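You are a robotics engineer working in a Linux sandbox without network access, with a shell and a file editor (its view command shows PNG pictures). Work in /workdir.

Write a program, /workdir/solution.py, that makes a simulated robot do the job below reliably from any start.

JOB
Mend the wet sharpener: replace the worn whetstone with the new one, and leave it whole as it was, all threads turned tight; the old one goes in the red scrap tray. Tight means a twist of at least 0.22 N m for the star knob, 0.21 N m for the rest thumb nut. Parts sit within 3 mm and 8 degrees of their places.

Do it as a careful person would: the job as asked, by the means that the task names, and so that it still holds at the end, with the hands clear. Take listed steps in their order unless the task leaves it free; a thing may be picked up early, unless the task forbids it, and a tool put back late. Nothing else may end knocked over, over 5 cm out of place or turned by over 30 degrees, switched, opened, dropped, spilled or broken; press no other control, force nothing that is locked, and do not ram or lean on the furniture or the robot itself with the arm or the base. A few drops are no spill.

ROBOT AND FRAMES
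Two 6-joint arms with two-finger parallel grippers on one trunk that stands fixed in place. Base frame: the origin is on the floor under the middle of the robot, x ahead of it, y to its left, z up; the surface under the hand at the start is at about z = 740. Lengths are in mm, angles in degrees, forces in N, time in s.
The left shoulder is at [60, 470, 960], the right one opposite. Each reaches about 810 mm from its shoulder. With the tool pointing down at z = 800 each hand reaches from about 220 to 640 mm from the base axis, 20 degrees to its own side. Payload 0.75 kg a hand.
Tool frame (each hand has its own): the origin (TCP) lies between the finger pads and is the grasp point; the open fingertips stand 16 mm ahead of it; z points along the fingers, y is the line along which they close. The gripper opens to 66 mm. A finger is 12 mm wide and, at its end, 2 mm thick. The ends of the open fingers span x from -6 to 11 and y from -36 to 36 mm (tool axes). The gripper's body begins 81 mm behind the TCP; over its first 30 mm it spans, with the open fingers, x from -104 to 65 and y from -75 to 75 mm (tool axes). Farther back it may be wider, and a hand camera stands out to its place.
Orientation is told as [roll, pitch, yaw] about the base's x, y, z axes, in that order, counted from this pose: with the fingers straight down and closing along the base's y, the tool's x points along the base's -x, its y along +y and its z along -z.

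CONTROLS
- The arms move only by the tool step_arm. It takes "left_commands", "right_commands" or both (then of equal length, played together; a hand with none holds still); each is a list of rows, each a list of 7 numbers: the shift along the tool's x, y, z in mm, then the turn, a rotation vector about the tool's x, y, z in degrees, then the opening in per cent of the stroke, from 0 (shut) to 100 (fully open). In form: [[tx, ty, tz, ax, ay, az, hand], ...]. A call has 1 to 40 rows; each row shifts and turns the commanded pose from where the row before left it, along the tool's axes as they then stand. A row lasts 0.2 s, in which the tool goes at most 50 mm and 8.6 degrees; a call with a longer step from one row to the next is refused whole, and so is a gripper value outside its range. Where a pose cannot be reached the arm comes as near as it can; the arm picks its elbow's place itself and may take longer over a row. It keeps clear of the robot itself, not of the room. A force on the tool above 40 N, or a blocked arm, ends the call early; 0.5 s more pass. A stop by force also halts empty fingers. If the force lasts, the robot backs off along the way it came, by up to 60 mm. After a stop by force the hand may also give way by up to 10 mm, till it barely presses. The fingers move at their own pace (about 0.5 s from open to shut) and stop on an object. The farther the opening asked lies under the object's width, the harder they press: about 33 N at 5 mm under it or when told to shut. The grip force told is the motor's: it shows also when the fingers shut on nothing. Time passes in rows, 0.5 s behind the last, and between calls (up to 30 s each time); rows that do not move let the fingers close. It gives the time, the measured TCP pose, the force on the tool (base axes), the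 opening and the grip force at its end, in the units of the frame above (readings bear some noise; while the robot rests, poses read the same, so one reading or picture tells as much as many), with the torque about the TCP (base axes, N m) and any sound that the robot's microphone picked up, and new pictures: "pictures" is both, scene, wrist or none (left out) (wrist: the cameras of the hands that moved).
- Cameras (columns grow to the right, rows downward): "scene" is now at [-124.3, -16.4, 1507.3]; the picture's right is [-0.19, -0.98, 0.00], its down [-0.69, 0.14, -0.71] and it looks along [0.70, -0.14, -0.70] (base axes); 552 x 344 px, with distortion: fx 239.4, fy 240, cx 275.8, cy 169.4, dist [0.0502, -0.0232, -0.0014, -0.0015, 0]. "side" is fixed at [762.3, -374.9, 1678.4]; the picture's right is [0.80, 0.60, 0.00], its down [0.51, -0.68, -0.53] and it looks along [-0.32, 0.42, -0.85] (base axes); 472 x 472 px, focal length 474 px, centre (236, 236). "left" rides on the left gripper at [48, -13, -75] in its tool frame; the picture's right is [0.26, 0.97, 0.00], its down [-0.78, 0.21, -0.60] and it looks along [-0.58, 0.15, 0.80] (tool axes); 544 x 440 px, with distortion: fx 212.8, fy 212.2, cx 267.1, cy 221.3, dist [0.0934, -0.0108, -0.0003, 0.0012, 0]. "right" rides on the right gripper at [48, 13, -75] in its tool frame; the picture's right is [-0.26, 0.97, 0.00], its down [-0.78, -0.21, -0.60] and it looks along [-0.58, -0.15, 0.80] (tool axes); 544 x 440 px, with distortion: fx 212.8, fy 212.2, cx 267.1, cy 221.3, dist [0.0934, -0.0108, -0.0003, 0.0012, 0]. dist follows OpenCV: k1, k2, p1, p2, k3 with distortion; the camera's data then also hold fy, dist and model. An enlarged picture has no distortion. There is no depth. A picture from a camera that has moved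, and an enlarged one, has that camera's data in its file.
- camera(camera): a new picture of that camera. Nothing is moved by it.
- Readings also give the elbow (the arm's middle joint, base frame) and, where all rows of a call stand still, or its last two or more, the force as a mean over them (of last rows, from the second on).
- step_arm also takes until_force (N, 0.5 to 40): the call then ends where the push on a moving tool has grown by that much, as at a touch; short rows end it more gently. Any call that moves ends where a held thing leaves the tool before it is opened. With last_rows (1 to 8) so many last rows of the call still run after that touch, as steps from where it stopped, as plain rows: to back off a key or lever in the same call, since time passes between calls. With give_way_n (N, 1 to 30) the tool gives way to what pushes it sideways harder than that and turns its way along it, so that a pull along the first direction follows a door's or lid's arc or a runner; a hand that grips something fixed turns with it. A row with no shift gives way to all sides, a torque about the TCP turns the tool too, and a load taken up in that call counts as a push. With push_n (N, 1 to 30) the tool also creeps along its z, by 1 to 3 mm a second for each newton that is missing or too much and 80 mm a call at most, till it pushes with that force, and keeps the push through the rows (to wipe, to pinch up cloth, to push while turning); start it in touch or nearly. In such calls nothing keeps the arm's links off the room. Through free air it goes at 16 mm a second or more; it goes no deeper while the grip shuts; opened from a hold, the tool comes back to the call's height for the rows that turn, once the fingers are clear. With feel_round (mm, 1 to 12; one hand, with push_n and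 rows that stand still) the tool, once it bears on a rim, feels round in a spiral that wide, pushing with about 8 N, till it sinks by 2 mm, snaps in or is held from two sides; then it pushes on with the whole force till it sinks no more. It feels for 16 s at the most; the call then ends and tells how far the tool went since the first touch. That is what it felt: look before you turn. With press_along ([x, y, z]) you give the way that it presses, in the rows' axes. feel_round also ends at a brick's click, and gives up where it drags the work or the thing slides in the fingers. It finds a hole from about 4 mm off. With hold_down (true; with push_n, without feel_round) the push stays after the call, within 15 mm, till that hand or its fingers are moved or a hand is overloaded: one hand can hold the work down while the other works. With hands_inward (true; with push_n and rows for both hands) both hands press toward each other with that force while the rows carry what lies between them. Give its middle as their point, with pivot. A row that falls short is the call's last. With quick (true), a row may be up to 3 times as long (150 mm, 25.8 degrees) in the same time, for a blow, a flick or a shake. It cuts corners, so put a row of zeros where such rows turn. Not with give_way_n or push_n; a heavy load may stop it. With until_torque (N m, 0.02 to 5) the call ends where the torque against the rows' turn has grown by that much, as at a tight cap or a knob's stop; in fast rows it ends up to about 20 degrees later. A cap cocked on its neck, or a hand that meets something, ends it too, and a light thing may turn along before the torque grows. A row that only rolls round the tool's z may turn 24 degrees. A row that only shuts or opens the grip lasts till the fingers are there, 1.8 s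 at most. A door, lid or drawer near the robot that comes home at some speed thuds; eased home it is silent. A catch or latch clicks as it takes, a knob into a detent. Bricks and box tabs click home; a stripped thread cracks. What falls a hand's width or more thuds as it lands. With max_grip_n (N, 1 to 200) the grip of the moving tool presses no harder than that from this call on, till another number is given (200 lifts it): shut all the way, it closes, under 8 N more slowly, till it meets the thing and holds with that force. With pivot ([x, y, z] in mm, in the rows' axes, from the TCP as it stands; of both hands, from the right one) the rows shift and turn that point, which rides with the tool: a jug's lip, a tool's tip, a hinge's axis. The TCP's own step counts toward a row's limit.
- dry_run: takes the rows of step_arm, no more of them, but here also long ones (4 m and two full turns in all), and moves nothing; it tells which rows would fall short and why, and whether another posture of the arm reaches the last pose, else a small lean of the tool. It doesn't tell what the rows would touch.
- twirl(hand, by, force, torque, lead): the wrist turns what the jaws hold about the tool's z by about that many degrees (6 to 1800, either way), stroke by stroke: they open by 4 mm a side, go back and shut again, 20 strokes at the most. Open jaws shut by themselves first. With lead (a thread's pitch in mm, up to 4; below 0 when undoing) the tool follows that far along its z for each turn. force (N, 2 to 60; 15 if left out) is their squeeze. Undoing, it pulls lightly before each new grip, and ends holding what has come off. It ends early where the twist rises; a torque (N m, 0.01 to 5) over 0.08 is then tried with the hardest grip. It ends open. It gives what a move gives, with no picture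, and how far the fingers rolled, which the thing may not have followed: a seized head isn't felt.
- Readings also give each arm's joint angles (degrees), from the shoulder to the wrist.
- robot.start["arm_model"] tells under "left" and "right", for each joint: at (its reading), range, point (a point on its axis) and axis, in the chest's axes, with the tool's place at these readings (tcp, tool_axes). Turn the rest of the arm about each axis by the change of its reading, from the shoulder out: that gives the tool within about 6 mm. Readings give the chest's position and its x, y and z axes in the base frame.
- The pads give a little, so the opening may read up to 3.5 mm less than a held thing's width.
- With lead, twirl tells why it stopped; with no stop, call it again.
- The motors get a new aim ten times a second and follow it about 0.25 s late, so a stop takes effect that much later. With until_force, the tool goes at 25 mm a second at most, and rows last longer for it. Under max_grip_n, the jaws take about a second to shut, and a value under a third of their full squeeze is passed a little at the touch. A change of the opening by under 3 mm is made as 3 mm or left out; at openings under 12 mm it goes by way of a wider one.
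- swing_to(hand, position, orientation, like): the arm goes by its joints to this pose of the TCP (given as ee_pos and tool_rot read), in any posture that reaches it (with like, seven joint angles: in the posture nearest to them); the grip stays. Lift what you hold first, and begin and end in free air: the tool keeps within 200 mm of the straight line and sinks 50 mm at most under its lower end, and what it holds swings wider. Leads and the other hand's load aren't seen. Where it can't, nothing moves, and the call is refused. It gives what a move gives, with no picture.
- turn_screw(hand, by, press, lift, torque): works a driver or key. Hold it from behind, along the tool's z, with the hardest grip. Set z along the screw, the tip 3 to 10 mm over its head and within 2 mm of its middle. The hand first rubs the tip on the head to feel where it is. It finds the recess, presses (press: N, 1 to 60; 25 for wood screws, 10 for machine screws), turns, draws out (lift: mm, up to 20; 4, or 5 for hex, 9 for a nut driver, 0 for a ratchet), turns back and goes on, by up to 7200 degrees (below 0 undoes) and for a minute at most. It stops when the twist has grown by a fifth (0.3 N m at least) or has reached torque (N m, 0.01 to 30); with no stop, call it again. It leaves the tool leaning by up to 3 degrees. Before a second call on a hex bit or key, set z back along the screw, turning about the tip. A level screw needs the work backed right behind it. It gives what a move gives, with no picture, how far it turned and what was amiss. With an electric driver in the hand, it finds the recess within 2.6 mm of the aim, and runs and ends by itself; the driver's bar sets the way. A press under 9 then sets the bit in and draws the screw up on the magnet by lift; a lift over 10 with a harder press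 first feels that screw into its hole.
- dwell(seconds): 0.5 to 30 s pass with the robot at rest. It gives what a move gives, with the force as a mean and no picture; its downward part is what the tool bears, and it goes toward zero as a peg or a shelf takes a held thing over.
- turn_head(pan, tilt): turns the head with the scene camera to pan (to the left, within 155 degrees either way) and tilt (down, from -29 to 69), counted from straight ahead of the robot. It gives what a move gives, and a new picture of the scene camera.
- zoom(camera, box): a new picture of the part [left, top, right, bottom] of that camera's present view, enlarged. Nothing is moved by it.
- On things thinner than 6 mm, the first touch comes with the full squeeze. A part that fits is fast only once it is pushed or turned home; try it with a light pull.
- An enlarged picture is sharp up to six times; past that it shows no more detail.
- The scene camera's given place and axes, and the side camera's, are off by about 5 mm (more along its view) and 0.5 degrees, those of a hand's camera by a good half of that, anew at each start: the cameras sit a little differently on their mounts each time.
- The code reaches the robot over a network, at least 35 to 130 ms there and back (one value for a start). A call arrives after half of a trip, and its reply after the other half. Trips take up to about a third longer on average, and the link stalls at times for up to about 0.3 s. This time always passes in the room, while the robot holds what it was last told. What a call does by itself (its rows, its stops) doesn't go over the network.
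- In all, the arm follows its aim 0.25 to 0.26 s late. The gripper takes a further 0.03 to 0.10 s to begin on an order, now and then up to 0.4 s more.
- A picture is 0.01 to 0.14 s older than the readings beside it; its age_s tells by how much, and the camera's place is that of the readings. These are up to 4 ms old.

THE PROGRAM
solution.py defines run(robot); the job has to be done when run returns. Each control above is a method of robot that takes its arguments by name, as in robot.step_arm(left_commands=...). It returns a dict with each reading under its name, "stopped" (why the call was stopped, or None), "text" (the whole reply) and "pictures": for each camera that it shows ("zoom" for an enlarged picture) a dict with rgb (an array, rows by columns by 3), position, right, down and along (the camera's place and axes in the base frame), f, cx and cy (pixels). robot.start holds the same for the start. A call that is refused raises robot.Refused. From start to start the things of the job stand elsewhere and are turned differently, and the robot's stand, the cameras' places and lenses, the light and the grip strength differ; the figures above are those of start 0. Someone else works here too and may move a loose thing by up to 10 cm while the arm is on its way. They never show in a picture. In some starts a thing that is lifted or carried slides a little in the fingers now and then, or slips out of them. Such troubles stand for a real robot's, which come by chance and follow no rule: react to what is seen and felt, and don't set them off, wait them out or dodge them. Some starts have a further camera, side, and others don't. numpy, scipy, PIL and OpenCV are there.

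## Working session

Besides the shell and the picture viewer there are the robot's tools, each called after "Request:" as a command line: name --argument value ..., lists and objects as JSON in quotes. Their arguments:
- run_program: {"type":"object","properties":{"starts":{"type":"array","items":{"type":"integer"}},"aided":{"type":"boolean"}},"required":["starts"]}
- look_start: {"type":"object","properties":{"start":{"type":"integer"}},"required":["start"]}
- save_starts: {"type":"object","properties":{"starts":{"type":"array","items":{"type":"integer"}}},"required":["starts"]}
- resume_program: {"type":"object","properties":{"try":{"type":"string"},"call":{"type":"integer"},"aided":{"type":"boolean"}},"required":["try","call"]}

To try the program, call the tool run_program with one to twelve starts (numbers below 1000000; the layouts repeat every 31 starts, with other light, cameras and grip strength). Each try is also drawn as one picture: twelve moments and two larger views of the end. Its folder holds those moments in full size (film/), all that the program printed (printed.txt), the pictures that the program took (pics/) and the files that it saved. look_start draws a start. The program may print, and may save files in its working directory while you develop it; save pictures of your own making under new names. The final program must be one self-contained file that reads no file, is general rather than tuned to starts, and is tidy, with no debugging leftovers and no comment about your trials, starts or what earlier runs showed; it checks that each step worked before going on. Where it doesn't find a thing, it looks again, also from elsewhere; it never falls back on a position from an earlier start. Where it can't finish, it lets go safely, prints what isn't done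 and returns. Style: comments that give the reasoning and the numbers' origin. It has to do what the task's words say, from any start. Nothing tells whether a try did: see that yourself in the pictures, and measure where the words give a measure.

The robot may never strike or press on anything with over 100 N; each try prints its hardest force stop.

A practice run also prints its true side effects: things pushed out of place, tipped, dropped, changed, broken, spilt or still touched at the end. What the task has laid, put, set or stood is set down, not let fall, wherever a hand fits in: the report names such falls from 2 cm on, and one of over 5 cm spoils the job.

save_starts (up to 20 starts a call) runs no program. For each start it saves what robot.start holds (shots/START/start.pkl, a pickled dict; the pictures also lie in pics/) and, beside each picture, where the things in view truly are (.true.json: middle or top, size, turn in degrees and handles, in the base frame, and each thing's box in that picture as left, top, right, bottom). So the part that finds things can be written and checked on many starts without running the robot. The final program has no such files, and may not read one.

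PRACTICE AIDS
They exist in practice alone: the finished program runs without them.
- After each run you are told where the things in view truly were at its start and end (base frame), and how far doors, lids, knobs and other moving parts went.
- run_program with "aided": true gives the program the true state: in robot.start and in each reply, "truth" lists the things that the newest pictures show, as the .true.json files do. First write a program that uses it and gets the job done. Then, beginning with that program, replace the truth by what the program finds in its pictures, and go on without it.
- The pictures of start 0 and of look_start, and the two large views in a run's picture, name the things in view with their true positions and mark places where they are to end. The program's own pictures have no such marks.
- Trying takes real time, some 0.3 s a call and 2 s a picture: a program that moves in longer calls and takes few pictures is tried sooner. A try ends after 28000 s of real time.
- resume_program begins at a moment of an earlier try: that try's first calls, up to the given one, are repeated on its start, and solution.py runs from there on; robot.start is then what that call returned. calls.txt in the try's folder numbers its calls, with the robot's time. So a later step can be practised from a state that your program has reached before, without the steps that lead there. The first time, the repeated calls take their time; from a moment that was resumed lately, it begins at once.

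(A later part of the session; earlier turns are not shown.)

Request:
run_program --starts '[77,78,79,80,81,82,83,84,85,86,87,88]' --aided true

```text
start 77: the program ran to its end; ended at 1405 s after 891 calls; force stops 0; side effects: none; picture: runs/033_start77/film.png
truly, at the start (base frame, mm): new whetstone middle [550.0, 225.0, 774.0], turned -90.0 degrees; stone flange middle [465.0, -50.0, 864.0], turned -90.0 degrees; tool rest middle [418.0, -50.0, 874.0], turned -90.0 degrees; drip feeder middle [557.0, -50.0, 891.0], turned -90.0 degrees; star knob middle [465.0, -50.0, 881.0], turned -90.0 degrees; rest thumb nut middle [418.0, 45.0, 881.0], turned -90.0 degrees; rest thumb nut middle [418.0, -145.0, 881.0], turned -90.0 degrees; worn whetstone middle [465.0, -50.0, 847.0], turned -90.0 degrees; red scrap tray top [535.0, -325.0, 756.0], turned 90.0 degrees; wet sharpener middle [490.0, -50.0, 820.0], turned -90.0 degrees; red scrap tray middle [535.0, -325.0, 763.0], turned -90.0 degrees; sharpener board middle [495.0, -50.0, 752.0], turned -90.0 degrees
truly, at the end (base frame, mm): new whetstone middle [466.0, -50.0, 847.0], turned -46.0 degrees; stone flange middle [465.0, -49.0, 864.0], turned -91.0 degrees; tool rest middle [418.0, -50.0, 874.0], turned -90.0 degrees; drip feeder middle [558.0, -50.0, 891.0], turned -90.0 degrees; star knob middle [465.0, -50.0, 881.0], turned -39.0 degrees; rest thumb nut middle [418.0, 45.0, 881.0], turned -56.0 degrees; rest thumb nut middle [418.0, -145.0, 881.0], turned -107.0 degrees; worn whetstone middle [537.0, -325.0, 766.0], turned -29.0 degrees; red scrap tray top [535.0, -325.0, 756.0], turned 90.0 degrees; green boot sock middle [525.0, 608.0, 743.0], its own corners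 (two of the hem, then the upper outer ends) [[353.0, 653.0, 746.0], [526.0, 522.0, 741.0], [713.0, 616.0, 742.0], [674.0, 686.0, 745.0]], the middle of its top edge [512.0, 620.0, 742.0], 100% lying open; red scrap tray middle [535.0, -325.0, 763.0], turned -90.0 degrees; green boot sock middle [525.0, 736.0, 743.0], its own corners (two of the hem, then the upper outer ends) [[353.0, 781.0, 746.0], [526.0, 650.0, 741.0], [713.0, 744.0, 742.0], [674.0, 814.0, 745.0]], the middle of its top edge [512.0, 748.0, 742.0], 100% lying open
393 Trying to take off the stone flange: forced drop.
891 END t 1404.6 wall 2321 cpu 58

start 78: the program ran to its end; ended at 799 s after 417 calls; force stops 0; side effects: none; picture: runs/033_start78/film.png
truly, at the start (base frame, mm): new whetstone middle [450.0, 325.0, 774.0], turned -90.0 degrees; stone flange middle [365.0, 50.0, 864.0], turned -90.0 degrees; tool rest middle [318.0, 50.0, 874.0], turned -90.0 degrees; drip feeder middle [457.0, 50.0, 891.0], turned -90.0 degrees; star knob middle [365.0, 50.0, 881.0], turned -90.0 degrees; rest thumb nut middle [318.0, 145.0, 881.0], turned -90.0 degrees; rest thumb nut middle [318.0, -45.0, 881.0], turned -90.0 degrees; worn whetstone middle [365.0, 50.0, 847.0], turned -90.0 degrees; red scrap tray top [435.0, -225.0, 756.0], turned 90.0 degrees; wet sharpener middle [390.0, 50.0, 820.0], turned -90.0 degrees; red scrap tray middle [435.0, -225.0, 763.0], turned -90.0 degrees; sharpener board middle [395.0, 50.0, 752.0], turned -90.0 degrees; sharpener leaflet middle [670.0, 27.0, 873.0], turned -93.0 degrees
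truly, at the end (base frame, mm): new whetstone middle [450.0, 325.0, 774.0], turned -90.0 degrees; stone flange middle [145.0, 113.0, 53.0], turned 116.0 degrees; tool rest middle [322.0, 324.0, 761.0], turned -90.0 degrees; drip feeder middle [275.0, 389.0, 788.0], turned 0.0 degrees; star knob middle [465.0, 129.0, 837.0], turned -144.0 degrees; rest thumb nut middle [273.0, 322.0, 760.0], turned -45.0 degrees; rest thumb nut middle [275.0, -220.0, 760.0], turned -108.0 degrees; worn whetstone middle [365.0, 50.0, 847.0], turned -90.0 degrees; red scrap tray top [435.0, -225.0, 756.0], turned 90.0 degrees; green boot sock middle [425.0, 708.0, 743.0], its own corners (two of the hem, then the upper outer ends) [[253.0, 753.0, 746.0], [426.0, 622.0, 741.0], [613.0, 716.0, 742.0], [574.0, 786.0, 745.0]], the middle of its top edge [412.0, 720.0, 742.0], 100% lying open
360 Trying to take off the stone flange: forced drop.
369 Trying to take off the stone flange: the stone flange is not to be seen.
377 Trying to take off the stone flange: the stone flange is not to be seen.
388 Trying to take off the stone flange: the stone flange is not to be seen.
402 Trying to take off the stone flange: the stone flange is not to be seen.
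416 Trying to take off the stone flange: the stone flange is not to be seen.
416 Giving up: no attempt worked. Not done: take off the stone flange; put the worn stone in the scrap tray; fit the new stone; fit the stone flange; fit and tighten the star knob; fit the tool rest; fit and tighten the right thumb nut; fit and tighten the left thumb nut; fit the drip feeder.
417 END t 798.7 wall 1387 cpu 61

start 79: the program ran to its end; ended at 1462 s after 682 calls; force stops 0; side effects: stone knob on the floor; picture: runs/033_start79/film.png
truly, at the start (base frame, mm): new whetstone middle [450.0, 325.0, 774.0], turned -90.0 degrees; stone flange middle [365.0, 50.0, 864.0], turned -90.0 degrees; tool rest middle [318.0, 50.0, 874.0], turned -90.0 degrees; drip feeder middle [457.0, 50.0, 891.0], turned -90.0 degrees; star knob middle [365.0, 50.0, 881.0], turned -90.0 degrees; rest thumb nut middle [318.0, 145.0, 881.0], turned -90.0 degrees; rest thumb nut middle [318.0, -45.0, 881.0], turned -90.0 degrees; worn whetstone middle [365.0, 50.0, 847.0], turned -90.0 degrees; red scrap tray top [435.0, -225.0, 756.0], turned 90.0 degrees; wet sharpener middle [390.0, 50.0, 820.0], turned -90.0 degrees; sharpener board middle [395.0, 50.0, 752.0], turned -90.0 degrees; red scrap tray middle [435.0, -225.0, 763.0], turned -90.0 degrees; sharpener leaflet middle [697.0, 97.0, 873.0], turned -94.0 degrees
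truly, at the end (base frame, mm): new whetstone middle [365.0, 49.0, 847.0], turned -33.0 degrees; stone flange middle [365.0, 50.0, 864.0], turned -90.0 degrees; tool rest middle [331.0, 324.0, 761.0], turned -90.0 degrees; drip feeder middle [275.0, 389.0, 788.0], turned 0.0 degrees; star knob middle [153.0, 197.0, 13.0], turned -136.0 degrees; rest thumb nut middle [296.0, 272.0, 760.0], turned -38.0 degrees; rest thumb nut middle [272.0, -222.0, 760.0], turned -28.0 degrees; worn whetstone middle [435.0, -225.0, 766.0], turned -53.0 degrees; red scrap tray top [435.0, -225.0, 756.0], turned 90.0 degrees; green boot sock middle [425.0, 708.0, 743.0], its own corners (two of the hem, then the upper outer ends) [[253.0, 753.0, 746.0], [426.0, 622.0, 741.0], [613.0, 716.0, 742.0], [574.0, 786.0, 745.0]], the middle of its top edge [412.0, 720.0, 742.0], 100% lying open
127 Trying to take off the left thumb nut: forced drop.
241 Trying to take off the tool rest: forced drop.
334 Trying to take off the star knob: forced drop.
422 Trying to put the worn stone in the scrap tray: forced drop.
473 Trying to fit the new stone: forced drop.
563 Trying to fit and tighten the star knob: forced drop.
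624 Trying to fit and tighten the star knob: the fingers missed the star knob.
641 Trying to fit and tighten the star knob: the star knob is not to be seen.
657 Trying to fit and tighten the star knob: the star knob is not to be seen.
671 Trying to fit and tighten the star knob: the star knob is not to be seen.
681 Trying to fit and tighten the star knob: the star knob is not to be seen.
681 Giving up: no attempt worked. Not done: fit and tighten the star knob; fit the tool rest; fit and tighten the right thumb nut; fit and tighten the left thumb nut; fit the drip feeder.
682 END t 1462.2 wall 2374 cpu 393

start 80: the program ran to its end; ended at 1593 s after 927 calls; force stops 0; side effects: none; picture: runs/033_start80/film.png
truly, at the start (base frame, mm): new whetstone middle [500.0, 375.0, 774.0], turned -90.0 degrees; stone flange middle [415.0, 100.0, 864.0], turned -90.0 degrees; tool rest middle [368.0, 100.0, 874.0], turned -90.0 degrees; drip feeder middle [507.0, 100.0, 891.0], turned -90.0 degrees; star knob middle [415.0, 100.0, 881.0], turned -90.0 degrees; rest thumb nut middle [368.0, 195.0, 881.0], turned -90.0 degrees; rest thumb nut middle [368.0, 5.0, 881.0], turned -90.0 degrees; worn whetstone middle [415.0, 100.0, 847.0], turned -90.0 degrees; red scrap tray top [485.0, -175.0, 756.0], turned 90.0 degrees; wet sharpener middle [440.0, 100.0, 820.0], turned -90.0 degrees; red scrap tray middle [485.0, -175.0, 763.0], turned -90.0 degrees; sharpener board middle [445.0, 100.0, 752.0], turned -90.0 degrees; sharpener leaflet middle [762.0, 141.0, 873.0], turned -97.0 degrees
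truly, at the end (base frame, mm): new whetstone middle [415.0, 100.0, 847.0], turned -33.0 degrees; stone flange middle [415.0, 100.0, 864.0], turned -89.0 degrees; tool rest middle [368.0, 99.0, 874.0], turned -90.0 degrees; drip feeder middle [507.0, 100.0, 891.0], turned -90.0 degrees; star knob middle [415.0, 100.0, 881.0], turned -152.0 degrees; rest thumb nut middle [368.0, 195.0, 881.0], turned -62.0 degrees; rest thumb nut middle [368.0, 5.0, 881.0], turned -70.0 degrees; worn whetstone middle [484.0, -175.0, 766.0], turned -30.0 degrees; red scrap tray top [485.0, -175.0, 756.0], turned 90.0 degrees; green boot sock middle [475.0, 758.0, 743.0], its own corners (two of the hem, then the upper outer ends) [[303.0, 803.0, 746.0], [476.0, 672.0, 741.0], [663.0, 766.0, 742.0], [624.0, 836.0, 745.0]], the middle of its top edge [462.0, 770.0, 742.0], 100% lying open
132 Trying to take off the left thumb nut: forced drop.
489 Trying to fit and tighten the star knob: forced drop.
606 Trying to fit the tool rest: forced drop.
786 Trying to fit and tighten the left thumb nut: forced drop.
927 END t 1593.2 wall 2646 cpu 177

start 81: the program ran to its end; ended at 1653 s after 943 calls; force stops 0; side effects: none; picture: runs/033_start81/film.png
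truly, at the start (base frame, mm): new whetstone middle [550.0, 125.0, 774.0], turned -90.0 degrees; stone flange middle [465.0, -150.0, 864.0], turned -90.0 degrees; tool rest middle [418.0, -150.0, 874.0], turned -90.0 degrees; drip feeder middle [557.0, -150.0, 891.0], turned -90.0 degrees; star knob middle [465.0, -150.0, 881.0], turned -90.0 degrees; rest thumb nut middle [418.0, -55.0, 881.0], turned -90.0 degrees; rest thumb nut middle [418.0, -245.0, 881.0], turned -90.0 degrees; worn whetstone middle [465.0, -150.0, 847.0], turned -90.0 degrees; red scrap tray top [535.0, -425.0, 756.0], turned 90.0 degrees; wet sharpener middle [490.0, -150.0, 820.0], turned -90.0 degrees; sharpener board middle [495.0, -150.0, 752.0], turned -90.0 degrees; red scrap tray middle [535.0, -425.0, 763.0], turned -90.0 degrees
truly, at the end (base frame, mm): new whetstone middle [465.0, -149.0, 847.0], turned -1.0 degrees; stone flange middle [465.0, -150.0, 864.0], turned -91.0 degrees; tool rest middle [418.0, -151.0, 874.0], turned -91.0 degrees; drip feeder middle [557.0, -149.0, 891.0], turned -90.0 degrees; star knob middle [465.0, -150.0, 881.0], turned -168.0 degrees; rest thumb nut middle [418.0, -55.0, 881.0], turned -47.0 degrees; rest thumb nut middle [418.0, -245.0, 881.0], turned -54.0 degrees; worn whetstone middle [537.0, -424.0, 766.0], turned -14.0 degrees; red scrap tray top [535.0, -425.0, 756.0], turned 90.0 degrees; red scrap tray middle [535.0, -425.0, 763.0], turned -90.0 degrees; green boot sock middle [525.0, 508.0, 743.0], its own corners (two of the hem, then the upper outer ends) [[353.0, 553.0, 746.0], [526.0, 422.0, 741.0], [713.0, 516.0, 742.0], [674.0, 586.0, 745.0]], the middle of its top edge [512.0, 520.0, 742.0], 100% lying open; green boot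 sock middle [525.0, 636.0, 743.0], its own corners (two of the hem, then the upper outer ends) [[353.0, 681.0, 746.0], [526.0, 550.0, 741.0], [713.0, 644.0, 742.0], [674.0, 714.0, 745.0]], the middle of its top edge [512.0, 648.0, 742.0], 100% lying open
698 Trying to fit and tighten the left thumb nut: forced drop.
943 END t 1652.6 wall 2695 cpu 86

start 82: the program ran to its end; ended at 1585 s after 909 calls; force stops 0; side effects: none; picture: runs/033_start82/film.png
truly, at the start (base frame, mm): new whetstone middle [500.0, 375.0, 774.0], turned -90.0 degrees; stone flange middle [415.0, 100.0, 864.0], turned -90.0 degrees; tool rest middle [368.0, 100.0, 874.0], turned -90.0 degrees; drip feeder middle [507.0, 100.0, 891.0], turned -90.0 degrees; star knob middle [415.0, 100.0, 881.0], turned -90.0 degrees; rest thumb nut middle [368.0, 195.0, 881.0], turned -90.0 degrees; rest thumb nut middle [368.0, 5.0, 881.0], turned -90.0 degrees; worn whetstone middle [415.0, 100.0, 847.0], turned -90.0 degrees; red scrap tray top [485.0, -175.0, 756.0], turned 90.0 degrees; wet sharpener middle [440.0, 100.0, 820.0], turned -90.0 degrees; sharpener board middle [445.0, 100.0, 752.0], turned -90.0 degrees; red scrap tray middle [485.0, -175.0, 763.0], turned -90.0 degrees
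truly, at the end (base frame, mm): new whetstone middle [415.0, 99.0, 847.0], turned -32.0 degrees; stone flange middle [415.0, 100.0, 864.0], turned -90.0 degrees; tool rest middle [369.0, 99.0, 874.0], turned -90.0 degrees; drip feeder middle [508.0, 99.0, 891.0], turned -90.0 degrees; star knob middle [415.0, 100.0, 881.0], turned -37.0 degrees; rest thumb nut middle [368.0, 195.0, 881.0], turned -46.0 degrees; rest thumb nut middle [368.0, 5.0, 881.0], turned -59.0 degrees; worn whetstone middle [483.0, -173.0, 766.0], turned -29.0 degrees; red scrap tray top [485.0, -175.0, 756.0], turned 90.0 degrees; green boot sock middle [475.0, 758.0, 743.0], its own corners (two of the hem, then the upper outer ends) [[303.0, 803.0, 746.0], [476.0, 672.0, 741.0], [663.0, 766.0, 742.0], [624.0, 836.0, 745.0]], the middle of its top edge [462.0, 770.0, 742.0], 100% lying open
418 Trying to fit the new stone: forced drop.
470 Trying to fit the stone flange: forced drop.
613 Trying to fit the tool rest: forced drop.
909 END t 1585.1 wall 2623 cpu 86

start 83: the program ran to its end; ended at 1460 s after 709 calls; force stops 0; side effects: tool rest on the floor; worn stone was dropped, not set down; picture: runs/033_start83/film.png
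truly, at the start (base frame, mm): new whetstone middle [500.0, 175.0, 774.0], turned -90.0 degrees; stone flange middle [415.0, -100.0, 864.0], turned -90.0 degrees; tool rest middle [368.0, -100.0, 874.0], turned -90.0 degrees; drip feeder middle [507.0, -100.0, 891.0], turned -90.0 degrees; star knob middle [415.0, -100.0, 881.0], turned -90.0 degrees; rest thumb nut middle [368.0, -5.0, 881.0], turned -90.0 degrees; rest thumb nut middle [368.0, -195.0, 881.0], turned -90.0 degrees; worn whetstone middle [415.0, -100.0, 847.0], turned -90.0 degrees; red scrap tray top [485.0, -375.0, 756.0], turned 90.0 degrees; wet sharpener middle [440.0, -100.0, 820.0], turned -90.0 degrees; red scrap tray middle [485.0, -375.0, 763.0], turned -90.0 degrees; sharpener board middle [445.0, -100.0, 752.0], turned -90.0 degrees
truly, at the end (base frame, mm): new whetstone middle [415.0, -99.0, 847.0], turned -30.0 degrees; stone flange middle [415.0, -100.0, 864.0], turned -117.0 degrees; tool rest middle [278.0, -101.0, 23.0], turned -148.0 degrees; drip feeder middle [327.0, -437.0, 788.0], turned -180.0 degrees; star knob middle [415.0, -100.0, 881.0], turned -45.0 degrees; rest thumb nut middle [322.0, -371.0, 760.0], turned 75.0 degrees; rest thumb nut middle [324.0, -339.0, 760.0], turned -12.0 degrees; worn whetstone middle [484.0, -374.0, 766.0], turned -32.0 degrees; red scrap tray top [485.0, -375.0, 756.0], turned 90.0 degrees; green boot sock middle [475.0, 558.0, 743.0], its own corners (two of the hem, then the upper outer ends) [[303.0, 603.0, 746.0], [476.0, 472.0, 741.0], [663.0, 566.0, 742.0], [624.0, 636.0, 745.0]], the middle of its top edge [462.0, 570.0, 742.0], 100% lying open; green boot sock middle [475.0, 686.0, 743.0], its own corners (two of the hem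, then the upper outer ends) [[303.0, 731.0, 746.0], [476.0, 600.0, 741.0], [663.0, 694.0, 742.0], [624.0, 764.0, 745.0]], the middle of its top edge [462.0, 698.0, 742.0], 100% lying open; red scrap tray middle [485.0, -375.0, 763.0], turned -90.0 degrees
374 Trying to take off the stone flange: forced drop.
423 Trying to put the worn stone in the scrap tray: forced drop.
546 Trying to fit and tighten the star knob: forced drop.
670 Trying to fit the tool rest: forced drop.
680 Trying to fit the tool rest: the tool rest is not to be seen.
689 Trying to fit the tool rest: the tool rest is not to be seen.
698 Trying to fit the tool rest: the tool rest is not to be seen.
708 Giving up: neither hand can bring the tool rest to its place. Not done: fit the tool rest; fit and tighten the right thumb nut; fit and tighten the left thumb nut; fit the drip feeder.
709 END t 1460.4 wall 2569 cpu 371

start 84: the program ran to its end; ended at 945 s after 312 calls; force stops 0; side effects: none; picture: runs/033_start84/film.png
truly, at the start (base frame, mm): new whetstone middle [500.0, 325.0, 774.0], turned -90.0 degrees; stone flange middle [415.0, 50.0, 864.0], turned -90.0 degrees; tool rest middle [368.0, 50.0, 874.0], turned -90.0 degrees; drip feeder middle [507.0, 50.0, 891.0], turned -90.0 degrees; star knob middle [415.0, 50.0, 881.0], turned -90.0 degrees; rest thumb nut middle [368.0, 145.0, 881.0], turned -90.0 degrees; rest thumb nut middle [368.0, -45.0, 881.0], turned -90.0 degrees; worn whetstone middle [415.0, 50.0, 847.0], turned -90.0 degrees; red scrap tray top [485.0, -225.0, 756.0], turned 90.0 degrees; wet sharpener middle [440.0, 50.0, 820.0], turned -90.0 degrees; red scrap tray middle [485.0, -225.0, 763.0], turned -90.0 degrees; sharpener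 board middle [445.0, 50.0, 752.0], turned -90.0 degrees
truly, at the end (base frame, mm): new whetstone middle [500.0, 325.0, 774.0], turned -90.0 degrees; stone flange middle [415.0, 50.0, 864.0], turned -90.0 degrees; tool rest middle [394.0, 144.0, 848.0], turned -131.0 degrees; drip feeder middle [324.0, 387.0, 788.0], turned 0.0 degrees; star knob middle [415.0, 50.0, 881.0], turned -90.0 degrees; rest thumb nut middle [338.0, 299.0, 760.0], turned -39.0 degrees; rest thumb nut middle [324.0, -221.0, 760.0], turned -46.0 degrees; worn whetstone middle [415.0, 50.0, 847.0], turned -90.0 degrees; red scrap tray top [485.0, -225.0, 756.0], turned 90.0 degrees; green boot sock middle [475.0, 708.0, 743.0], its own corners (two of the hem, then the upper outer ends) [[303.0, 753.0, 746.0], [476.0, 622.0, 741.0], [663.0, 716.0, 742.0], [624.0, 786.0, 745.0]], the middle of its top edge [462.0, 720.0, 742.0], 100% lying open
50 Trying to take off the drip feeder: forced drop.
166 Trying to take off the left thumb nut: forced drop.
245 Trying to take off the right thumb nut: forced drop.
271 Trying to take off the tool rest: stopped in row 6 (left hand): the held thing left the tool; the commanded pose is now the measured one.
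279 Trying to take off the tool rest: the tool rest is not to be seen.
284 Trying to take off the tool rest: the tool rest is not to be seen.
289 Trying to take off the tool rest: the tool rest is not to be seen.
294 Trying to take off the tool rest: the tool rest is not to be seen.
311 Trying to take off the tool rest: the fingers missed the tool rest.
311 Giving up: no attempt worked. Not done: take off the tool rest; take off the star knob; take off the stone flange; put the worn stone in the scrap tray; fit the new stone; fit the stone flange; fit and tighten the star knob; fit the tool rest; fit and tighten the right thumb nut; fit and tighten the left thumb nut; fit the drip feeder.
312 END t 944.7 wall 1735 cpu 447

start 85: the program ran to its end; ended at 336 s after 89 calls; force stops 0; side effects: none; picture: runs/033_start85/film.png
truly, at the start (base frame, mm): new whetstone middle [550.0, 175.0, 774.0], turned -90.0 degrees; stone flange middle [465.0, -100.0, 864.0], turned -90.0 degrees; tool rest middle [418.0, -100.0, 874.0], turned -90.0 degrees; drip feeder middle [557.0, -100.0, 891.0], turned -90.0 degrees; star knob middle [465.0, -100.0, 881.0], turned -90.0 degrees; rest thumb nut middle [418.0, -5.0, 881.0], turned -90.0 degrees; rest thumb nut middle [418.0, -195.0, 881.0], turned -90.0 degrees; worn whetstone middle [465.0, -100.0, 847.0], turned -90.0 degrees; red scrap tray top [535.0, -375.0, 756.0], turned 90.0 degrees; wet sharpener middle [490.0, -100.0, 820.0], turned -90.0 degrees; sharpener board middle [495.0, -100.0, 752.0], turned -90.0 degrees
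truly, at the end (base frame, mm): new whetstone middle [550.0, 175.0, 774.0], turned -90.0 degrees; stone flange middle [465.0, -100.0, 864.0], turned -90.0 degrees; tool rest middle [418.0, -100.0, 874.0], turned -90.0 degrees; drip feeder middle [579.0, -570.0, 765.0], turned 112.0 degrees; star knob middle [465.0, -100.0, 881.0], turned -90.0 degrees; rest thumb nut middle [418.0, -5.0, 881.0], turned -90.0 degrees; rest thumb nut middle [418.0, -195.0, 881.0], turned -90.0 degrees; worn whetstone middle [465.0, -100.0, 847.0], turned -90.0 degrees; red scrap tray top [535.0, -375.0, 756.0], turned 90.0 degrees; red scrap tray middle [535.0, -375.0, 763.0], turned -90.0 degrees; green boot sock middle [525.0, 558.0, 743.0], its own corners (two of the hem, then the upper outer ends) [[353.0, 603.0, 746.0], [526.0, 472.0, 741.0], [713.0, 566.0, 742.0], [674.0, 636.0, 745.0]], the middle of its top edge [512.0, 570.0, 742.0], 100% lying open; green boot sock middle [525.0, 686.0, 743.0], its own corners (two of the hem, then the upper outer ends) [[353.0, 731.0, 746.0], [526.0, 600.0, 741.0], [713.0, 694.0, 742.0], [674.0, 764.0, 745.0]], the middle of its top edge [512.0, 698.0, 742.0], 100% lying open
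42 Trying to take off the drip feeder: forced drop.
75 Trying to take off the drip feeder: something holds the hand back.
78 Trying to take off the drip feeder: out of reach.
80 Trying to take off the drip feeder: out of reach.
83 Trying to take off the drip feeder: out of reach.
88 Trying to take off the drip feeder: out of reach.
88 Giving up: no attempt worked. Not done: take off the drip feeder; take off the left thumb nut; take off the right thumb nut; take off the tool rest; take off the star knob; take off the stone flange; put the worn stone in the scrap tray; fit the new stone; fit the stone flange; fit and tighten the star knob; fit the tool rest; fit and tighten the right thumb nut; fit and tighten the left thumb nut; fit the drip feeder.
89 The hand is not clear of the work: out of reach.
89 END t 336.2 wall 833 cpu 424

start 86: the program ran to its end; ended at 1707 s after 931 calls; force stops 0; side effects: none; picture: runs/033_start86/film.png
truly, at the start (base frame, mm): new whetstone middle [450.0, 225.0, 774.0], turned -90.0 degrees; stone flange middle [365.0, -50.0, 864.0], turned -90.0 degrees; tool rest middle [318.0, -50.0, 874.0], turned -90.0 degrees; drip feeder middle [457.0, -50.0, 891.0], turned -90.0 degrees; star knob middle [365.0, -50.0, 881.0], turned -90.0 degrees; rest thumb nut middle [318.0, 45.0, 881.0], turned -90.0 degrees; rest thumb nut middle [318.0, -145.0, 881.0], turned -90.0 degrees; worn whetstone middle [365.0, -50.0, 847.0], turned -90.0 degrees; red scrap tray top [435.0, -325.0, 756.0], turned 90.0 degrees; wet sharpener middle [390.0, -50.0, 820.0], turned -90.0 degrees; sharpener board middle [395.0, -50.0, 752.0], turned -90.0 degrees; red scrap tray middle [435.0, -325.0, 763.0], turned -90.0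 degrees
truly, at the end (base frame, mm): new whetstone middle [364.0, -50.0, 847.0], turned -32.0 degrees; stone flange middle [365.0, -50.0, 864.0], turned -90.0 degrees; tool rest middle [318.0, -51.0, 874.0], turned -90.0 degrees; drip feeder middle [458.0, -51.0, 891.0], turned -90.0 degrees; star knob middle [365.0, -50.0, 881.0], turned -108.0 degrees; rest thumb nut middle [318.0, 45.0, 881.0], turned -46.0 degrees; rest thumb nut middle [318.0, -145.0, 881.0], turned -48.0 degrees; worn whetstone middle [436.0, -324.0, 766.0], turned -29.0 degrees; red scrap tray top [435.0, -325.0, 756.0], turned 90.0 degrees; green boot sock middle [425.0, 608.0, 743.0], its own corners (two of the hem, then the upper outer ends) [[253.0, 653.0, 746.0], [426.0, 522.0, 741.0], [613.0, 616.0, 742.0], [574.0, 686.0, 745.0]], the middle of its top edge [412.0, 620.0, 742.0], 100% lying open; red scrap tray middle [435.0, -325.0, 763.0], turned -90.0 degrees; green boot sock middle [425.0, 736.0, 743.0], its own corners (two of the hem, then the upper outer ends) [[253.0, 781.0, 746.0], [426.0, 650.0, 741.0], [613.0, 744.0, 742.0], [574.0, 814.0, 745.0]], the middle of its top edge [412.0, 748.0, 742.0], 100% lying open
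520 Trying to fit and tighten the star knob: forced drop.
633 Trying to fit the tool rest: forced drop.
785 Trying to fit and tighten the left thumb nut: forced drop.
931 END t 1706.7 wall 2891 cpu 246

start 87: the program ran to its end; ended at 772 s after 451 calls; force stops 12, the hardest at 52 N; side effects: none; picture: runs/033_start87/film.png
truly, at the start (base frame, mm): new whetstone middle [500.0, 375.0, 774.0], turned -90.0 degrees; stone flange middle [415.0, 100.0, 864.0], turned -90.0 degrees; tool rest middle [368.0, 100.0, 874.0], turned -90.0 degrees; drip feeder middle [507.0, 100.0, 891.0], turned -90.0 degrees; star knob middle [415.0, 100.0, 881.0], turned -90.0 degrees; rest thumb nut middle [368.0, 195.0, 881.0], turned -90.0 degrees; rest thumb nut middle [368.0, 5.0, 881.0], turned -90.0 degrees; worn whetstone middle [415.0, 100.0, 847.0], turned -90.0 degrees; red scrap tray top [485.0, -175.0, 756.0], turned 90.0 degrees; wet sharpener middle [440.0, 100.0, 820.0], turned -90.0 degrees; red scrap tray middle [485.0, -175.0, 763.0], turned -90.0 degrees; sharpener board middle [445.0, 100.0, 752.0], turned -90.0 degrees
truly, at the end (base frame, mm): new whetstone middle [500.0, 375.0, 774.0], turned -90.0 degrees; stone flange middle [317.0, 288.0, 775.0], turned -59.0 degrees; tool rest middle [372.0, 374.0, 761.0], turned -90.0 degrees; drip feeder middle [326.0, 439.0, 788.0], turned 0.0 degrees; star knob middle [516.0, 179.0, 837.0], turned -144.0 degrees; rest thumb nut middle [326.0, 283.0, 760.0], turned -46.0 degrees; rest thumb nut middle [339.0, -137.0, 760.0], turned 36.0 degrees; worn whetstone middle [415.0, 100.0, 847.0], turned -90.0 degrees; red scrap tray top [485.0, -175.0, 756.0], turned 90.0 degrees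; green boot sock middle [475.0, 758.0, 743.0], its own corners (two of the hem, then the upper outer ends) [[303.0, 803.0, 746.0], [476.0, 672.0, 741.0], [663.0, 766.0, 742.0], [624.0, 836.0, 745.0]], the middle of its top edge [462.0, 770.0, 742.0], 100% lying open
the stop); the commanded pose is now the measured one.
414 Trying to take off the stone flange: stopped in row 11 (left hand): the force on the tool passed its limit at 42 N (the readings are from after the stop); the commanded pose is now the measured one.
417 Trying to take off the stone flange: stopped in row 11 (left hand): the force on the tool passed its limit at 40 N (the readings are from after the stop); the commanded pose is now the measured one.
420 Trying to take off the stone flange: stopped in row 11 (left hand): the force on the tool passed its limit at 43 N (the readings are from after the stop); the commanded pose is now the measured one.
423 Trying to take off the stone flange: stopped in row 11 (left hand): the force on the tool passed its limit at 48 N (the readings are from after the stop); the commanded pose is now the measured one.
426 Trying to take off the stone flange: stopped in row 10 (left hand): the force on the tool passed its limit at 42 N (the readings are from after the stop); the commanded pose is now the measured one.
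426 Giving up: no attempt worked. Not done: take off the stone flange; put the worn stone in the scrap tray; fit the new stone; fit the stone flange; fit and tighten the star knob; fit the tool rest; fit and tighten the right thumb nut; fit and tighten the left thumb nut; fit the drip feeder.
429 Trying to let go: stopped in row 11 (left hand): the force on the tool passed its limit at 41 N (the readings are from after the stop); the commanded pose is now the measured one.
432 Trying to let go: stopped in row 11 (left hand): the force on the tool passed its limit at 43 N (the readings are from after the stop); the commanded pose is now the measured one.
436 Trying to let go: stopped in row 2 (left hand): the force on the tool passed its limit at 46 N (the readings are from after the stop); the commanded pose is now the measured one.
439 Trying to let go: stopped in row 11 (left hand): the force on the tool passed its limit at 52 N (the readings are from after the stop); the commanded pose is now the measured one.
442 Trying to let go: stopped in row 10 (left hand): the force on the tool passed its limit at 43 N (the readings are from after the stop); the commanded pose is now the measured one.
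445 Trying to let go: stopped in row 11 (left hand): the force on the tool passed its limit at 48 N (the readings are from after the stop); the commanded pose is now the measured one.
451 END t 772.4 wall 1418 cpu 60

start 88: the program ran to its end; ended at 844 s after 283 calls; force stops 0; side effects: none; picture: runs/033_start88/film.png
truly, at the start (base frame, mm): new whetstone middle [550.0, 225.0, 774.0], turned -90.0 degrees; stone flange middle [465.0, -50.0, 864.0], turned -90.0 degrees; tool rest middle [418.0, -50.0, 874.0], turned -90.0 degrees; drip feeder middle [557.0, -50.0, 891.0], turned -90.0 degrees; star knob middle [465.0, -50.0, 881.0], turned -90.0 degrees; rest thumb nut middle [418.0, 45.0, 881.0], turned -90.0 degrees; rest thumb nut middle [418.0, -145.0, 881.0], turned -90.0 degrees; worn whetstone middle [465.0, -50.0, 847.0], turned -90.0 degrees; red scrap tray top [535.0, -325.0, 756.0], turned 90.0 degrees; wet sharpener middle [490.0, -50.0, 820.0], turned -90.0 degrees; sharpener board middle [495.0, -50.0, 752.0], turned -90.0 degrees; red scrap tray middle [535.0, -325.0, 763.0], turned -90.0 degrees
truly, at the end (base frame, mm): new whetstone middle [550.0, 225.0, 774.0], turned -90.0 degrees; stone flange middle [465.0, -50.0, 864.0], turned -90.0 degrees; tool rest middle [460.0, -218.0, 814.0], turned -88.0 degrees; drip feeder middle [374.0, -390.0, 788.0], turned -180.0 degrees; star knob middle [465.0, -50.0, 881.0], turned -90.0 degrees; rest thumb nut middle [374.0, 221.0, 760.0], turned -27.0 degrees; rest thumb nut middle [373.0, -321.0, 760.0], turned 61.0 degrees; worn whetstone middle [465.0, -50.0, 847.0], turned -90.0 degrees; red scrap tray top [535.0, -325.0, 756.0], turned 90.0 degrees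; green boot sock middle [525.0, 608.0, 743.0], its own corners (two of the hem, then the upper outer ends) [[353.0, 653.0, 746.0], [526.0, 522.0, 741.0], [713.0, 616.0, 742.0], [674.0, 686.0, 745.0]], the middle of its top edge [512.0, 620.0, 742.0], 100% lying open; red scrap tray middle [535.0, -325.0, 763.0], turned -90.0 degrees; green boot sock middle [525.0, 736.0, 743.0], its own corners (two of the hem, then the upper outer ends) [[353.0, 781.0, 746.0], [526.0, 650.0, 741.0], [713.0, 744.0, 742.0], [674.0, 814.0, 745.0]], the middle of its top edge [512.0, 748.0, 742.0], 100% lying open
248 Trying to take off the tool rest: forced drop.
259 Trying to take off the tool rest: the tool rest is not to be seen.
265 Trying to take off the tool rest: the tool rest is not to be seen.
271 Trying to take off the tool rest: the tool rest is not to be seen.
277 Trying to take off the tool rest: the tool rest is not to be seen.
283 Trying to take off the tool rest: the tool rest is not to be seen.
283 Giving up: no attempt worked. Not done: take off the tool rest; take off the star knob; take off the stone flange; put the worn stone in the scrap tray; fit the new stone; fit the stone flange; fit and tighten the star knob; fit the tool rest; fit and tighten the right thumb nut; fit and tighten the left thumb nut; fit the drip feeder.
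283 END t 814.3 wall 1596 cpu 419
```

```bash
cd /workdir; cat /tmp/loc_all.txt; for s in 77 78 79 80 81 82 83 84 85 86 87 88; do echo "== $s"; grep -h -A8 "DROPPED\|left the tool" runs/033_start$s/dbg.txt | grep "DROPPED\|cands" | awk '/DROPPED/{print; n=0} /cands/{n++; if(n==1) print "       ",substr($0,index($0,"TRUE"))}' | cut -c1-150; done
```

```text
    029_start1 318 star knob True [(np.float64(0.84), 63)] [ 0.1 -0.3  2.4]
    029_start4 137 left thumb nut True [(np.float64(0.9), 56)] [-3.3  3.6 -1. ]
    029_start4 372 stone flange True [(np.float64(0.85), 103)] [-0.6  2.1 -1. ]
    029_start9 55 drip feeder True [(np.float64(1.0), 123)] [-2.5 -1.  -0.4]
    030_start32 390 new stone True [(np.float64(0.88), 203)] [-1.8  2.  -0.2]
    030_start33 25 drip feeder True [(np.float64(1.0), 107)] [ 0.1  0.1 -3. ]
    030_start33 958 drip feeder True [(np.float64(1.0), 105)] [-0.1  0.7 -2.9]
    030_start44 24 drip feeder True [(np.float64(1.0), 105)] [ 0.  -0.1 -2.5]
    030_start44 978 drip feeder True [(np.float64(1.0), 105)] [-0.9 -0.6 -2.1]
    030_start45 890 drip feeder True [(np.float64(0.92), 174)] [-1.3  1.7 -1.3]
    030_start47 574 tool rest True [(np.float64(0.98), 243)] [-2.  -2.   1.1]
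    030_start47 579 tool rest True [(np.float64(0.94), 265)] [-1.8 -2.2  1.1]
    030_start49 627 right thumb nut True [(np.float64(0.9), 53)] [ 0.2  2.9 -0. ]
    030_start49 632 right thumb nut True [(np.float64(0.91), 63)] [0.2 2.3 0.1]
    030_start51 224 tool rest True [(np.float64(0.82), 232)] [-0.1  0.   2.5]
    030_start51 678 left thumb nut True [(np.float64(0.85), 64)] [-1.9 -1.5  0.9]
    031_start57 23 drip feeder True [(np.float64(0.94), 100)] [ 0.   0.1 -2.4]
    031_start59 827 left thumb nut True [(np.float64(0.89), 55)] [-0.9 -3.8  3.5]
    031_start59 852 left thumb nut True [(np.float64(0.8), 49)] [-0.7 -4.1  3.6]
    031_start59 907 left thumb nut True [(np.float64(0.94), 61)] [-0.7 -4.9 -0.1]
    031_start59 910 drip feeder True [(np.float64(0.92), 89)] [-0.8 -2.4 -0.2]
    031_start59 1039 drip feeder True [(np.float64(0.91), 78)] [ 0.4 -1.4 -2.4]
    031_start61 419 new stone True [(np.float64(0.83), 196)] [-1.1  2.1  0.6]
    031_start64 23 drip feeder True [(np.float64(1.0), 102)] [ 0.   0.1 -2.6]
    032_start70 25 drip feeder True [(np.float64(1.0), 102)] [ 0.   0.  -2.6]
    032_start70 27 drip feeder True [(np.float64(1.0), 105)] [ 0.   0.  -2.6]
drip feeder seat     n 120 fail 0 mean [-0.51 -0.01  0.53] sd [0.61 0.26 0.71] max [2.1 1.5 2.3] share min 0.88 med 0.95 tilt 0.0
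drip feeder stand    n  99 fail 0 mean [-0.43  0.06 -0.04] sd [0.77 0.72 0.4 ] max [2.4 1.8 1.9] share min 0.81 med 0.95 tilt 0.0
new stone seat       n  28 fail 0 mean [0.52 0.25 0.19] sd [0.37 0.37 0.42] max [1.2 1.1 1. ] share min 0.79 med 0.89 tilt 0.0
new stone stand      n  73 fail 0 mean [ 0.58 -0.14 -0.21] sd [0.75 0.49 0.63] max [2.3 1.5 1.6] share min 0.74 med 0.90 tilt 0.0
star knob seat       n 250 fail 0 mean [ 0.03 -0.06  0.33] sd [0.18 0.17 0.46] max [0.9 0.8 2.4] share min 0.80 med 0.94 tilt 0.0
star knob stand      n 138 fail 0 mean [ 0.57 -0.13 -0.5 ] sd [0.31 0.41 0.13] max [1.3 0.9 0.8] share min 0.77 med 0.92 tilt 0.0
stone flange seat    n 102 fail 0 mean [-0.56 -0.06  0.56] sd [0.22 0.25 0.42] max [1.5 0.8 1.3] share min 0.69 med 0.92 tilt 0.0
stone flange stand   n  95 fail 0 mean [-0.25  0.08  0.56] sd [0.58 0.55 0.28] max [2.  1.7 1.1] share min 0.73 med 0.90 tilt 0.0
thumb nut seat       n 519 fail 0 mean [ 0.04 -0.04  0.05] sd [0.38 0.36 0.64] max [4.3 2.3 3.9] share min 0.56 med 0.89 tilt 0.0
thumb nut stand      n 203 fail 0 mean [ 0.29  0.06 -0.17] sd [0.79 0.64 0.26] max [4.7 2.4 0.9] share min 0.67 med 0.85 tilt 0.0
tool rest seat       n 112 fail 0 mean [-0.08 -0.   -0.6 ] sd [0.29 0.3  0.61] max [1.3 1.  2.5] share min 0.74 med 0.92 tilt 0.0
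tool rest stand      n  94 fail 0 mean [ 0.01  0.16 -0.96] sd [0.73 0.71 0.33] max [2.2 2.2 1.9] share min 0.86 med 0.94 tilt 0.0
worn stone seat      n  68 fail 0 mean [ 0.08 -0.07 -0.14] sd [0.1  0.1  0.13] max [0.6 0.6 0.4] share min 0.94 med 0.96 tilt 0.0
worn stone stand     n  41 fail 0 mean [ 0.22  0.12 -0.18] sd [0.47 0.43 0.46] max [1.  1.1 1.7] share min 0.89 med 0.95 tilt 0.0
== 77
 391 DROPPED stone flange [ -93.6  -186.37  172.01] 21 10
        TRUE [([-93.0, -186.0, 7.0], 0)]
== 78
 358 DROPPED stone flange [-60.77 135.27 176.5 ] 7 10
        TRUE [([-220.0, 63.0, -699.0], 180)]
== 79
 125 DROPPED left thumb nut [-68.33 221.63 182.92] 6 9
        TRUE [([-69.0, 222.0, 8.0], 0), ([-47.0, -95.0, 129.0], 0)]
 239 DROPPED tool rest [-33.4  281.64 183.18] 20 12
        TRUE [([-34.0, 274.0, 9.0], 0)]
 332 DROPPED star knob [  8.54   4.57 172.92] 5 27
        TRUE [([79.0, 68.0, 85.0], 0)]
 420 DROPPED worn stone [ 78.05 -92.98 187.37] 10 21
        TRUE [([59.0, -216.0, 26.0], 11)]
 471 DROPPED new stone [129.41 267.32 194.25] 8 32
        TRUE [([85.0, 277.0, 22.0], 0)]
 561 DROPPED star knob [ 73.62  56.81 163.12] 9 20
        TRUE [([121.0, 82.0, 85.0], 180)]
== 80
 130 DROPPED left thumb nut [-91.16 272.33 175.37] 13 9
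        TRUE [([-92.0, 273.0, 8.0], 0), ([-47.0, -95.0, 129.0], 0)]
 487 DROPPED star knob [100.04  76.44 154.36] 5 32
        TRUE [([101.0, 77.0, 85.0], 0)]
 604 DROPPED tool rest [-40.25 282.89 173.06] 8 20
        TRUE [([-41.0, 276.0, 9.0], 0)]
 784 DROPPED left thumb nut [-46.04  93.29 172.14] 17 14
        TRUE [([-47.0, 95.0, 136.0], 0), ([-47.0, -95.0, 129.0], 0)]
== 81
 696 DROPPED left thumb nut [ -91.19 -268.26  138.4 ] 8 36
        TRUE [([-91.0, -270.0, 8.0], 0), ([-47.0, -95.0, 129.0], 0)]
== 82
 416 DROPPED new stone [129.44 265.96 120.45] 5 30
        TRUE [([85.0, 276.0, 22.0], 0)]
 468 DROPPED stone flange [-92.53 186.22 144.3 ] 7 18
        TRUE [([-96.0, 186.0, 7.0], 0)]
 611 DROPPED tool rest [-41.83 281.14 161.26] 7 20
        TRUE [([-42.0, 274.0, 9.0], 0)]
== 83
 372 DROPPED stone flange [ -76.08 -164.98  173.07] 8 10
        TRUE [([-80.0, -164.0, 12.0], 10)]
 421 DROPPED worn stone [ 111.11 -252.33  191.56] 21 24
        TRUE [([68.0, -258.0, 14.0], 0)]
 544 DROPPED star knob [ 88.03 -63.9  156.83] 9 25
        TRUE [([89.0, -65.0, 85.0], 0)]
 668 DROPPED tool rest [-48.32  -8.31 179.75] 24 20
        TRUE [([-138.0, -1.0, -729.0], 153)]
== 84
  48 DROPPED drip feeder [ 88.48 107.4  190.18] 7 17
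        TRUE [([74.0, 97.0, 111.0], 0)]
 164 DROPPED left thumb nut [-76.28 247.46 179.94] 7 9
        TRUE [([-77.0, 249.0, 8.0], 0), ([-47.0, -95.0, 129.0], 0)]
 243 DROPPED right thumb nut [ -90.83 -270.21  178.51] 10 9
        TRUE [([-77.0, 249.0, 8.0], 0), ([-91.0, -271.0, 8.0], 0)]
== 85
  40 DROPPED drip feeder [  76.31 -151.87  208.06] 8 17
        TRUE [([114.0, -468.0, 13.0], 90)]
== 86
 518 DROPPED star knob [ 41.53 -26.13 167.08] 16 25
        TRUE [([40.0, -28.0, 115.0], 0)]
 631 DROPPED tool rest [ -45.77 -279.95  131.67] 6 20
        TRUE [([-46.0, -274.0, 9.0], 0)]
 783 DROPPED left thumb nut [-46.25  93.01 171.41] 15 15
        TRUE [([-47.0, 95.0, 136.0], 0), ([-47.0, -95.0, 129.0], 0)]
== 87
 247 DROPPED right thumb nut [ -74.93 -236.86  185.03] 7 9
        TRUE [([-90.0, 270.0, 8.0], 0), ([-76.0, -237.0, 8.0], 0)]
== 88
 246 DROPPED tool rest [ -10.74 -167.17  192.55] 7 12
        TRUE [([-5.0, -168.0, 62.0], 26)]
```

```bash
cd /workdir && sed -n '/^ *40[0-9] /,/^ *41[4] /p;' runs/033_start87/dbg.txt | cut -c1-260 | head -40; echo; awk '$1>=370 && $1<=400' runs/033_start87/dbg.txt | cut -c1-260
```

```text
 407   slide True 5:(-0.6,0.7,1.2) 9:(-0.6,0.8,1.8) 14:(-1.2,1.7,-1.5) 18:(-1.3,1.8,-1.3) 23:(-1.0,1.4,-0.3) 28:(-0.9,1.2,0.7) 32:(-0.8,1.1,-1.2) 37:(-0.3,0.9,-0.3) rot [ 0.19  0.12 -0.02] F [-0.4, -0.6, -2.2]
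 409   travel [-92. 187.  66.] tilt 0 yaw 15 miss [-0.25  1.02 -0.49  0.18  0.19  0.19] bias [ 0.3  -0.13  0.47  0.1  -0.29  0.05] play [ 0.07  0.1   0.06 -0.12  0.03  0.12]
 410   look l 0.0 0 innov [0. 0. 0. 0. 0. 0.] at [-95. 187.  45.]
 410   held stone flange 0.76 93 [ 0.6   0.18 -0.29  0.14  0.05 -0.  ]  err [-0.   0.7 -0.1] yaw 14.7/30.0 tilt 0.2/0
 410   seen new stone 0.92 106 [ 84.77 276.04  11.75] err [-0.3  1.  -0.3] yaw 0.0/0.0 tilt 0.4/0
 411 STOPPED stopped in row 11 (left hand): the force on the tool passed its limit at 41 N (the readings are from after the stop); the commanded pose is now the measured one
 411   settle 1 tol 1.5 [  2.04  -0.67 -39.91] -> [ -0.5    1.69 -10.66   0.03  -0.19  -0.1 ]
 411 !!! Trying to take off the stone flange: stopped in row 11 (left hand): the force on the tool passed its limit at 41 N (the readings are from after the stop); the commanded pose is now the measured one.
 412   travel [-91. 186.  66.] tilt 0 yaw 15 miss [ 0.37 -1.06  2.18 -0.09 -0.19 -0.28] bias [ 0.29 -0.11  0.48  0.1  -0.29  0.05] play [ 0.07  0.11  0.07 -0.12  0.02  0.12]
 413   look l 0.0 0 innov [0. 0. 0. 0. 0. 0.] at [-94. 187.  43.]
 413   held stone flange 0.8 97 [ 0.07 -0.   -0.06  0.13  0.12 -0.  ]  err [0.5 0.5 0.4] yaw 15.2/31.0 tilt 0.3/0
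 413   seen new stone 0.87 99 [ 85.09 276.11  12.02] err [0.  1.1 0. ] yaw 0.0/0.0 tilt 0.4/0
 414 STOPPED stopped in row 11 (left hand): the force on the tool passed its limit at 42 N (the readings are from after the stop); the commanded pose is now the measured one

 370   settle 1 tol 0.9 [ 0.4  -0.43 -6.17] -> [-0.54 -0.65 -1.13 -0.15  0.17 -0.02]
 372   took star knob 33.9 33.2 [ 2.26  0.   23.11]
 376   slide True 4:(0.7,-0.8,-1.4) 8:(0.4,-0.1,-1.3) 11:(-2.1,2.1,-6.3) 15:(1.3,-1.1,0.0) rot [-0.18 -0.18  0.01] F [-0.1, -0.2, 0.8]
 378   travel [ 99.  78. 112.] tilt 0 yaw -126 miss [-0.2   0.22 -2.01  0.03  0.12  0.09] bias [ 0.19  0.1   0.33  0.08 -0.16  0.09] play [ 0.08  0.11  0.07 -0.1   0.05  0.15]
 379   look l 0.9 477 innov [-0.54 -0.32  0.04  0.04 -0.03  0.05] at [99. 81. 90.]
 379   held star knob 0.86 55 [ 0.52  0.17  0.09  0.05 -0.44 -0.23]  err [-0.   0.2 -0.1] yaw 144.1/-54.0 tilt 0.5/0
 380   settle 1 tol 1.5 [  0.11  -1.19 -10.38] -> [ 1.13  0.18  0.53 -0.12 -0.13 -0.17]
 382   slide True 1:(1.1,0.2,1.3) -2:(-0.9,1.3,-1.0) rot [ 0.05  0.14 -0.08] F [-3.5, 3.1, 0.3]
 387   slide True 11:(-0.3,0.5,-2.5) 22:(-0.4,0.6,-2.8) 33:(-0.3,0.2,-2.3) rot [ 0.16  0.28 -0.03] F [0.4, 0.0, -3.0]
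 388   look l 0.91 593 innov [-0.17 -0.1  -0.34 -0.03 -0.03  0.04] at [101.  79. 123.]
 388   seen star knob 0.9 46 [100.92  79.22  74.99] err [-0.1  0.2  0.5] yaw 144.1/-54.0 tilt 0.1/0
 388 ===== 10 take off the stone flange t 667.8 wall 1161 cpu 52
 390   travel [  2.  -1. 153.] tilt 0 yaw -15 miss [-0.11  0.49 -0.43  0.14  0.18 -0.09] bias [ 0.29  0.04  0.4   0.09 -0.23  0.38] play [ 0.07  0.1   0.06 -0.11  0.04  0.14]
 391   look l 0.95 1010 innov [ 0.23  0.38  0.42  0.03 -0.01 -0.01] at [  0.  -1. 141.]
 391   seen stone flange 0.94 101 [  0.55   0.12 104.17] err [ 0.5  0.1 -0.8] yaw -15.0/0.0 tilt 0.6/0
 392   settle 1 tol 1.5 [ 0.12  0.72 -5.9 ] -> [-0.56  0.22  2.05  0.28  0.3   0.45]
 394   slide True 12:(0.5,-1.5,1.1) 4:(0.6,-1.3,-1.0) rot [-0.57 -0.58 -0.11] F [0.1, 0.0, 1.9]
 395   look l 0.95 1018 innov [-0.08  0.01 -0.05 -0.01 -0.1   0.  ] at [ -1.   3. 120.]
 395   seen stone flange 0.94 101 [  0.74   0.07 104.1 ] err [ 0.7  0.1 -0.9] yaw -15.0/0.0 tilt 0.2/0
 397   settle 2 tol 0.9 [ 2.23 -2.76 -5.31] -> [-0.76 -0.06 -0.25  0.09  0.07  0.01]
 399   took stone flange 24.2 32.9 [ 2.14  0.   21.06]
```

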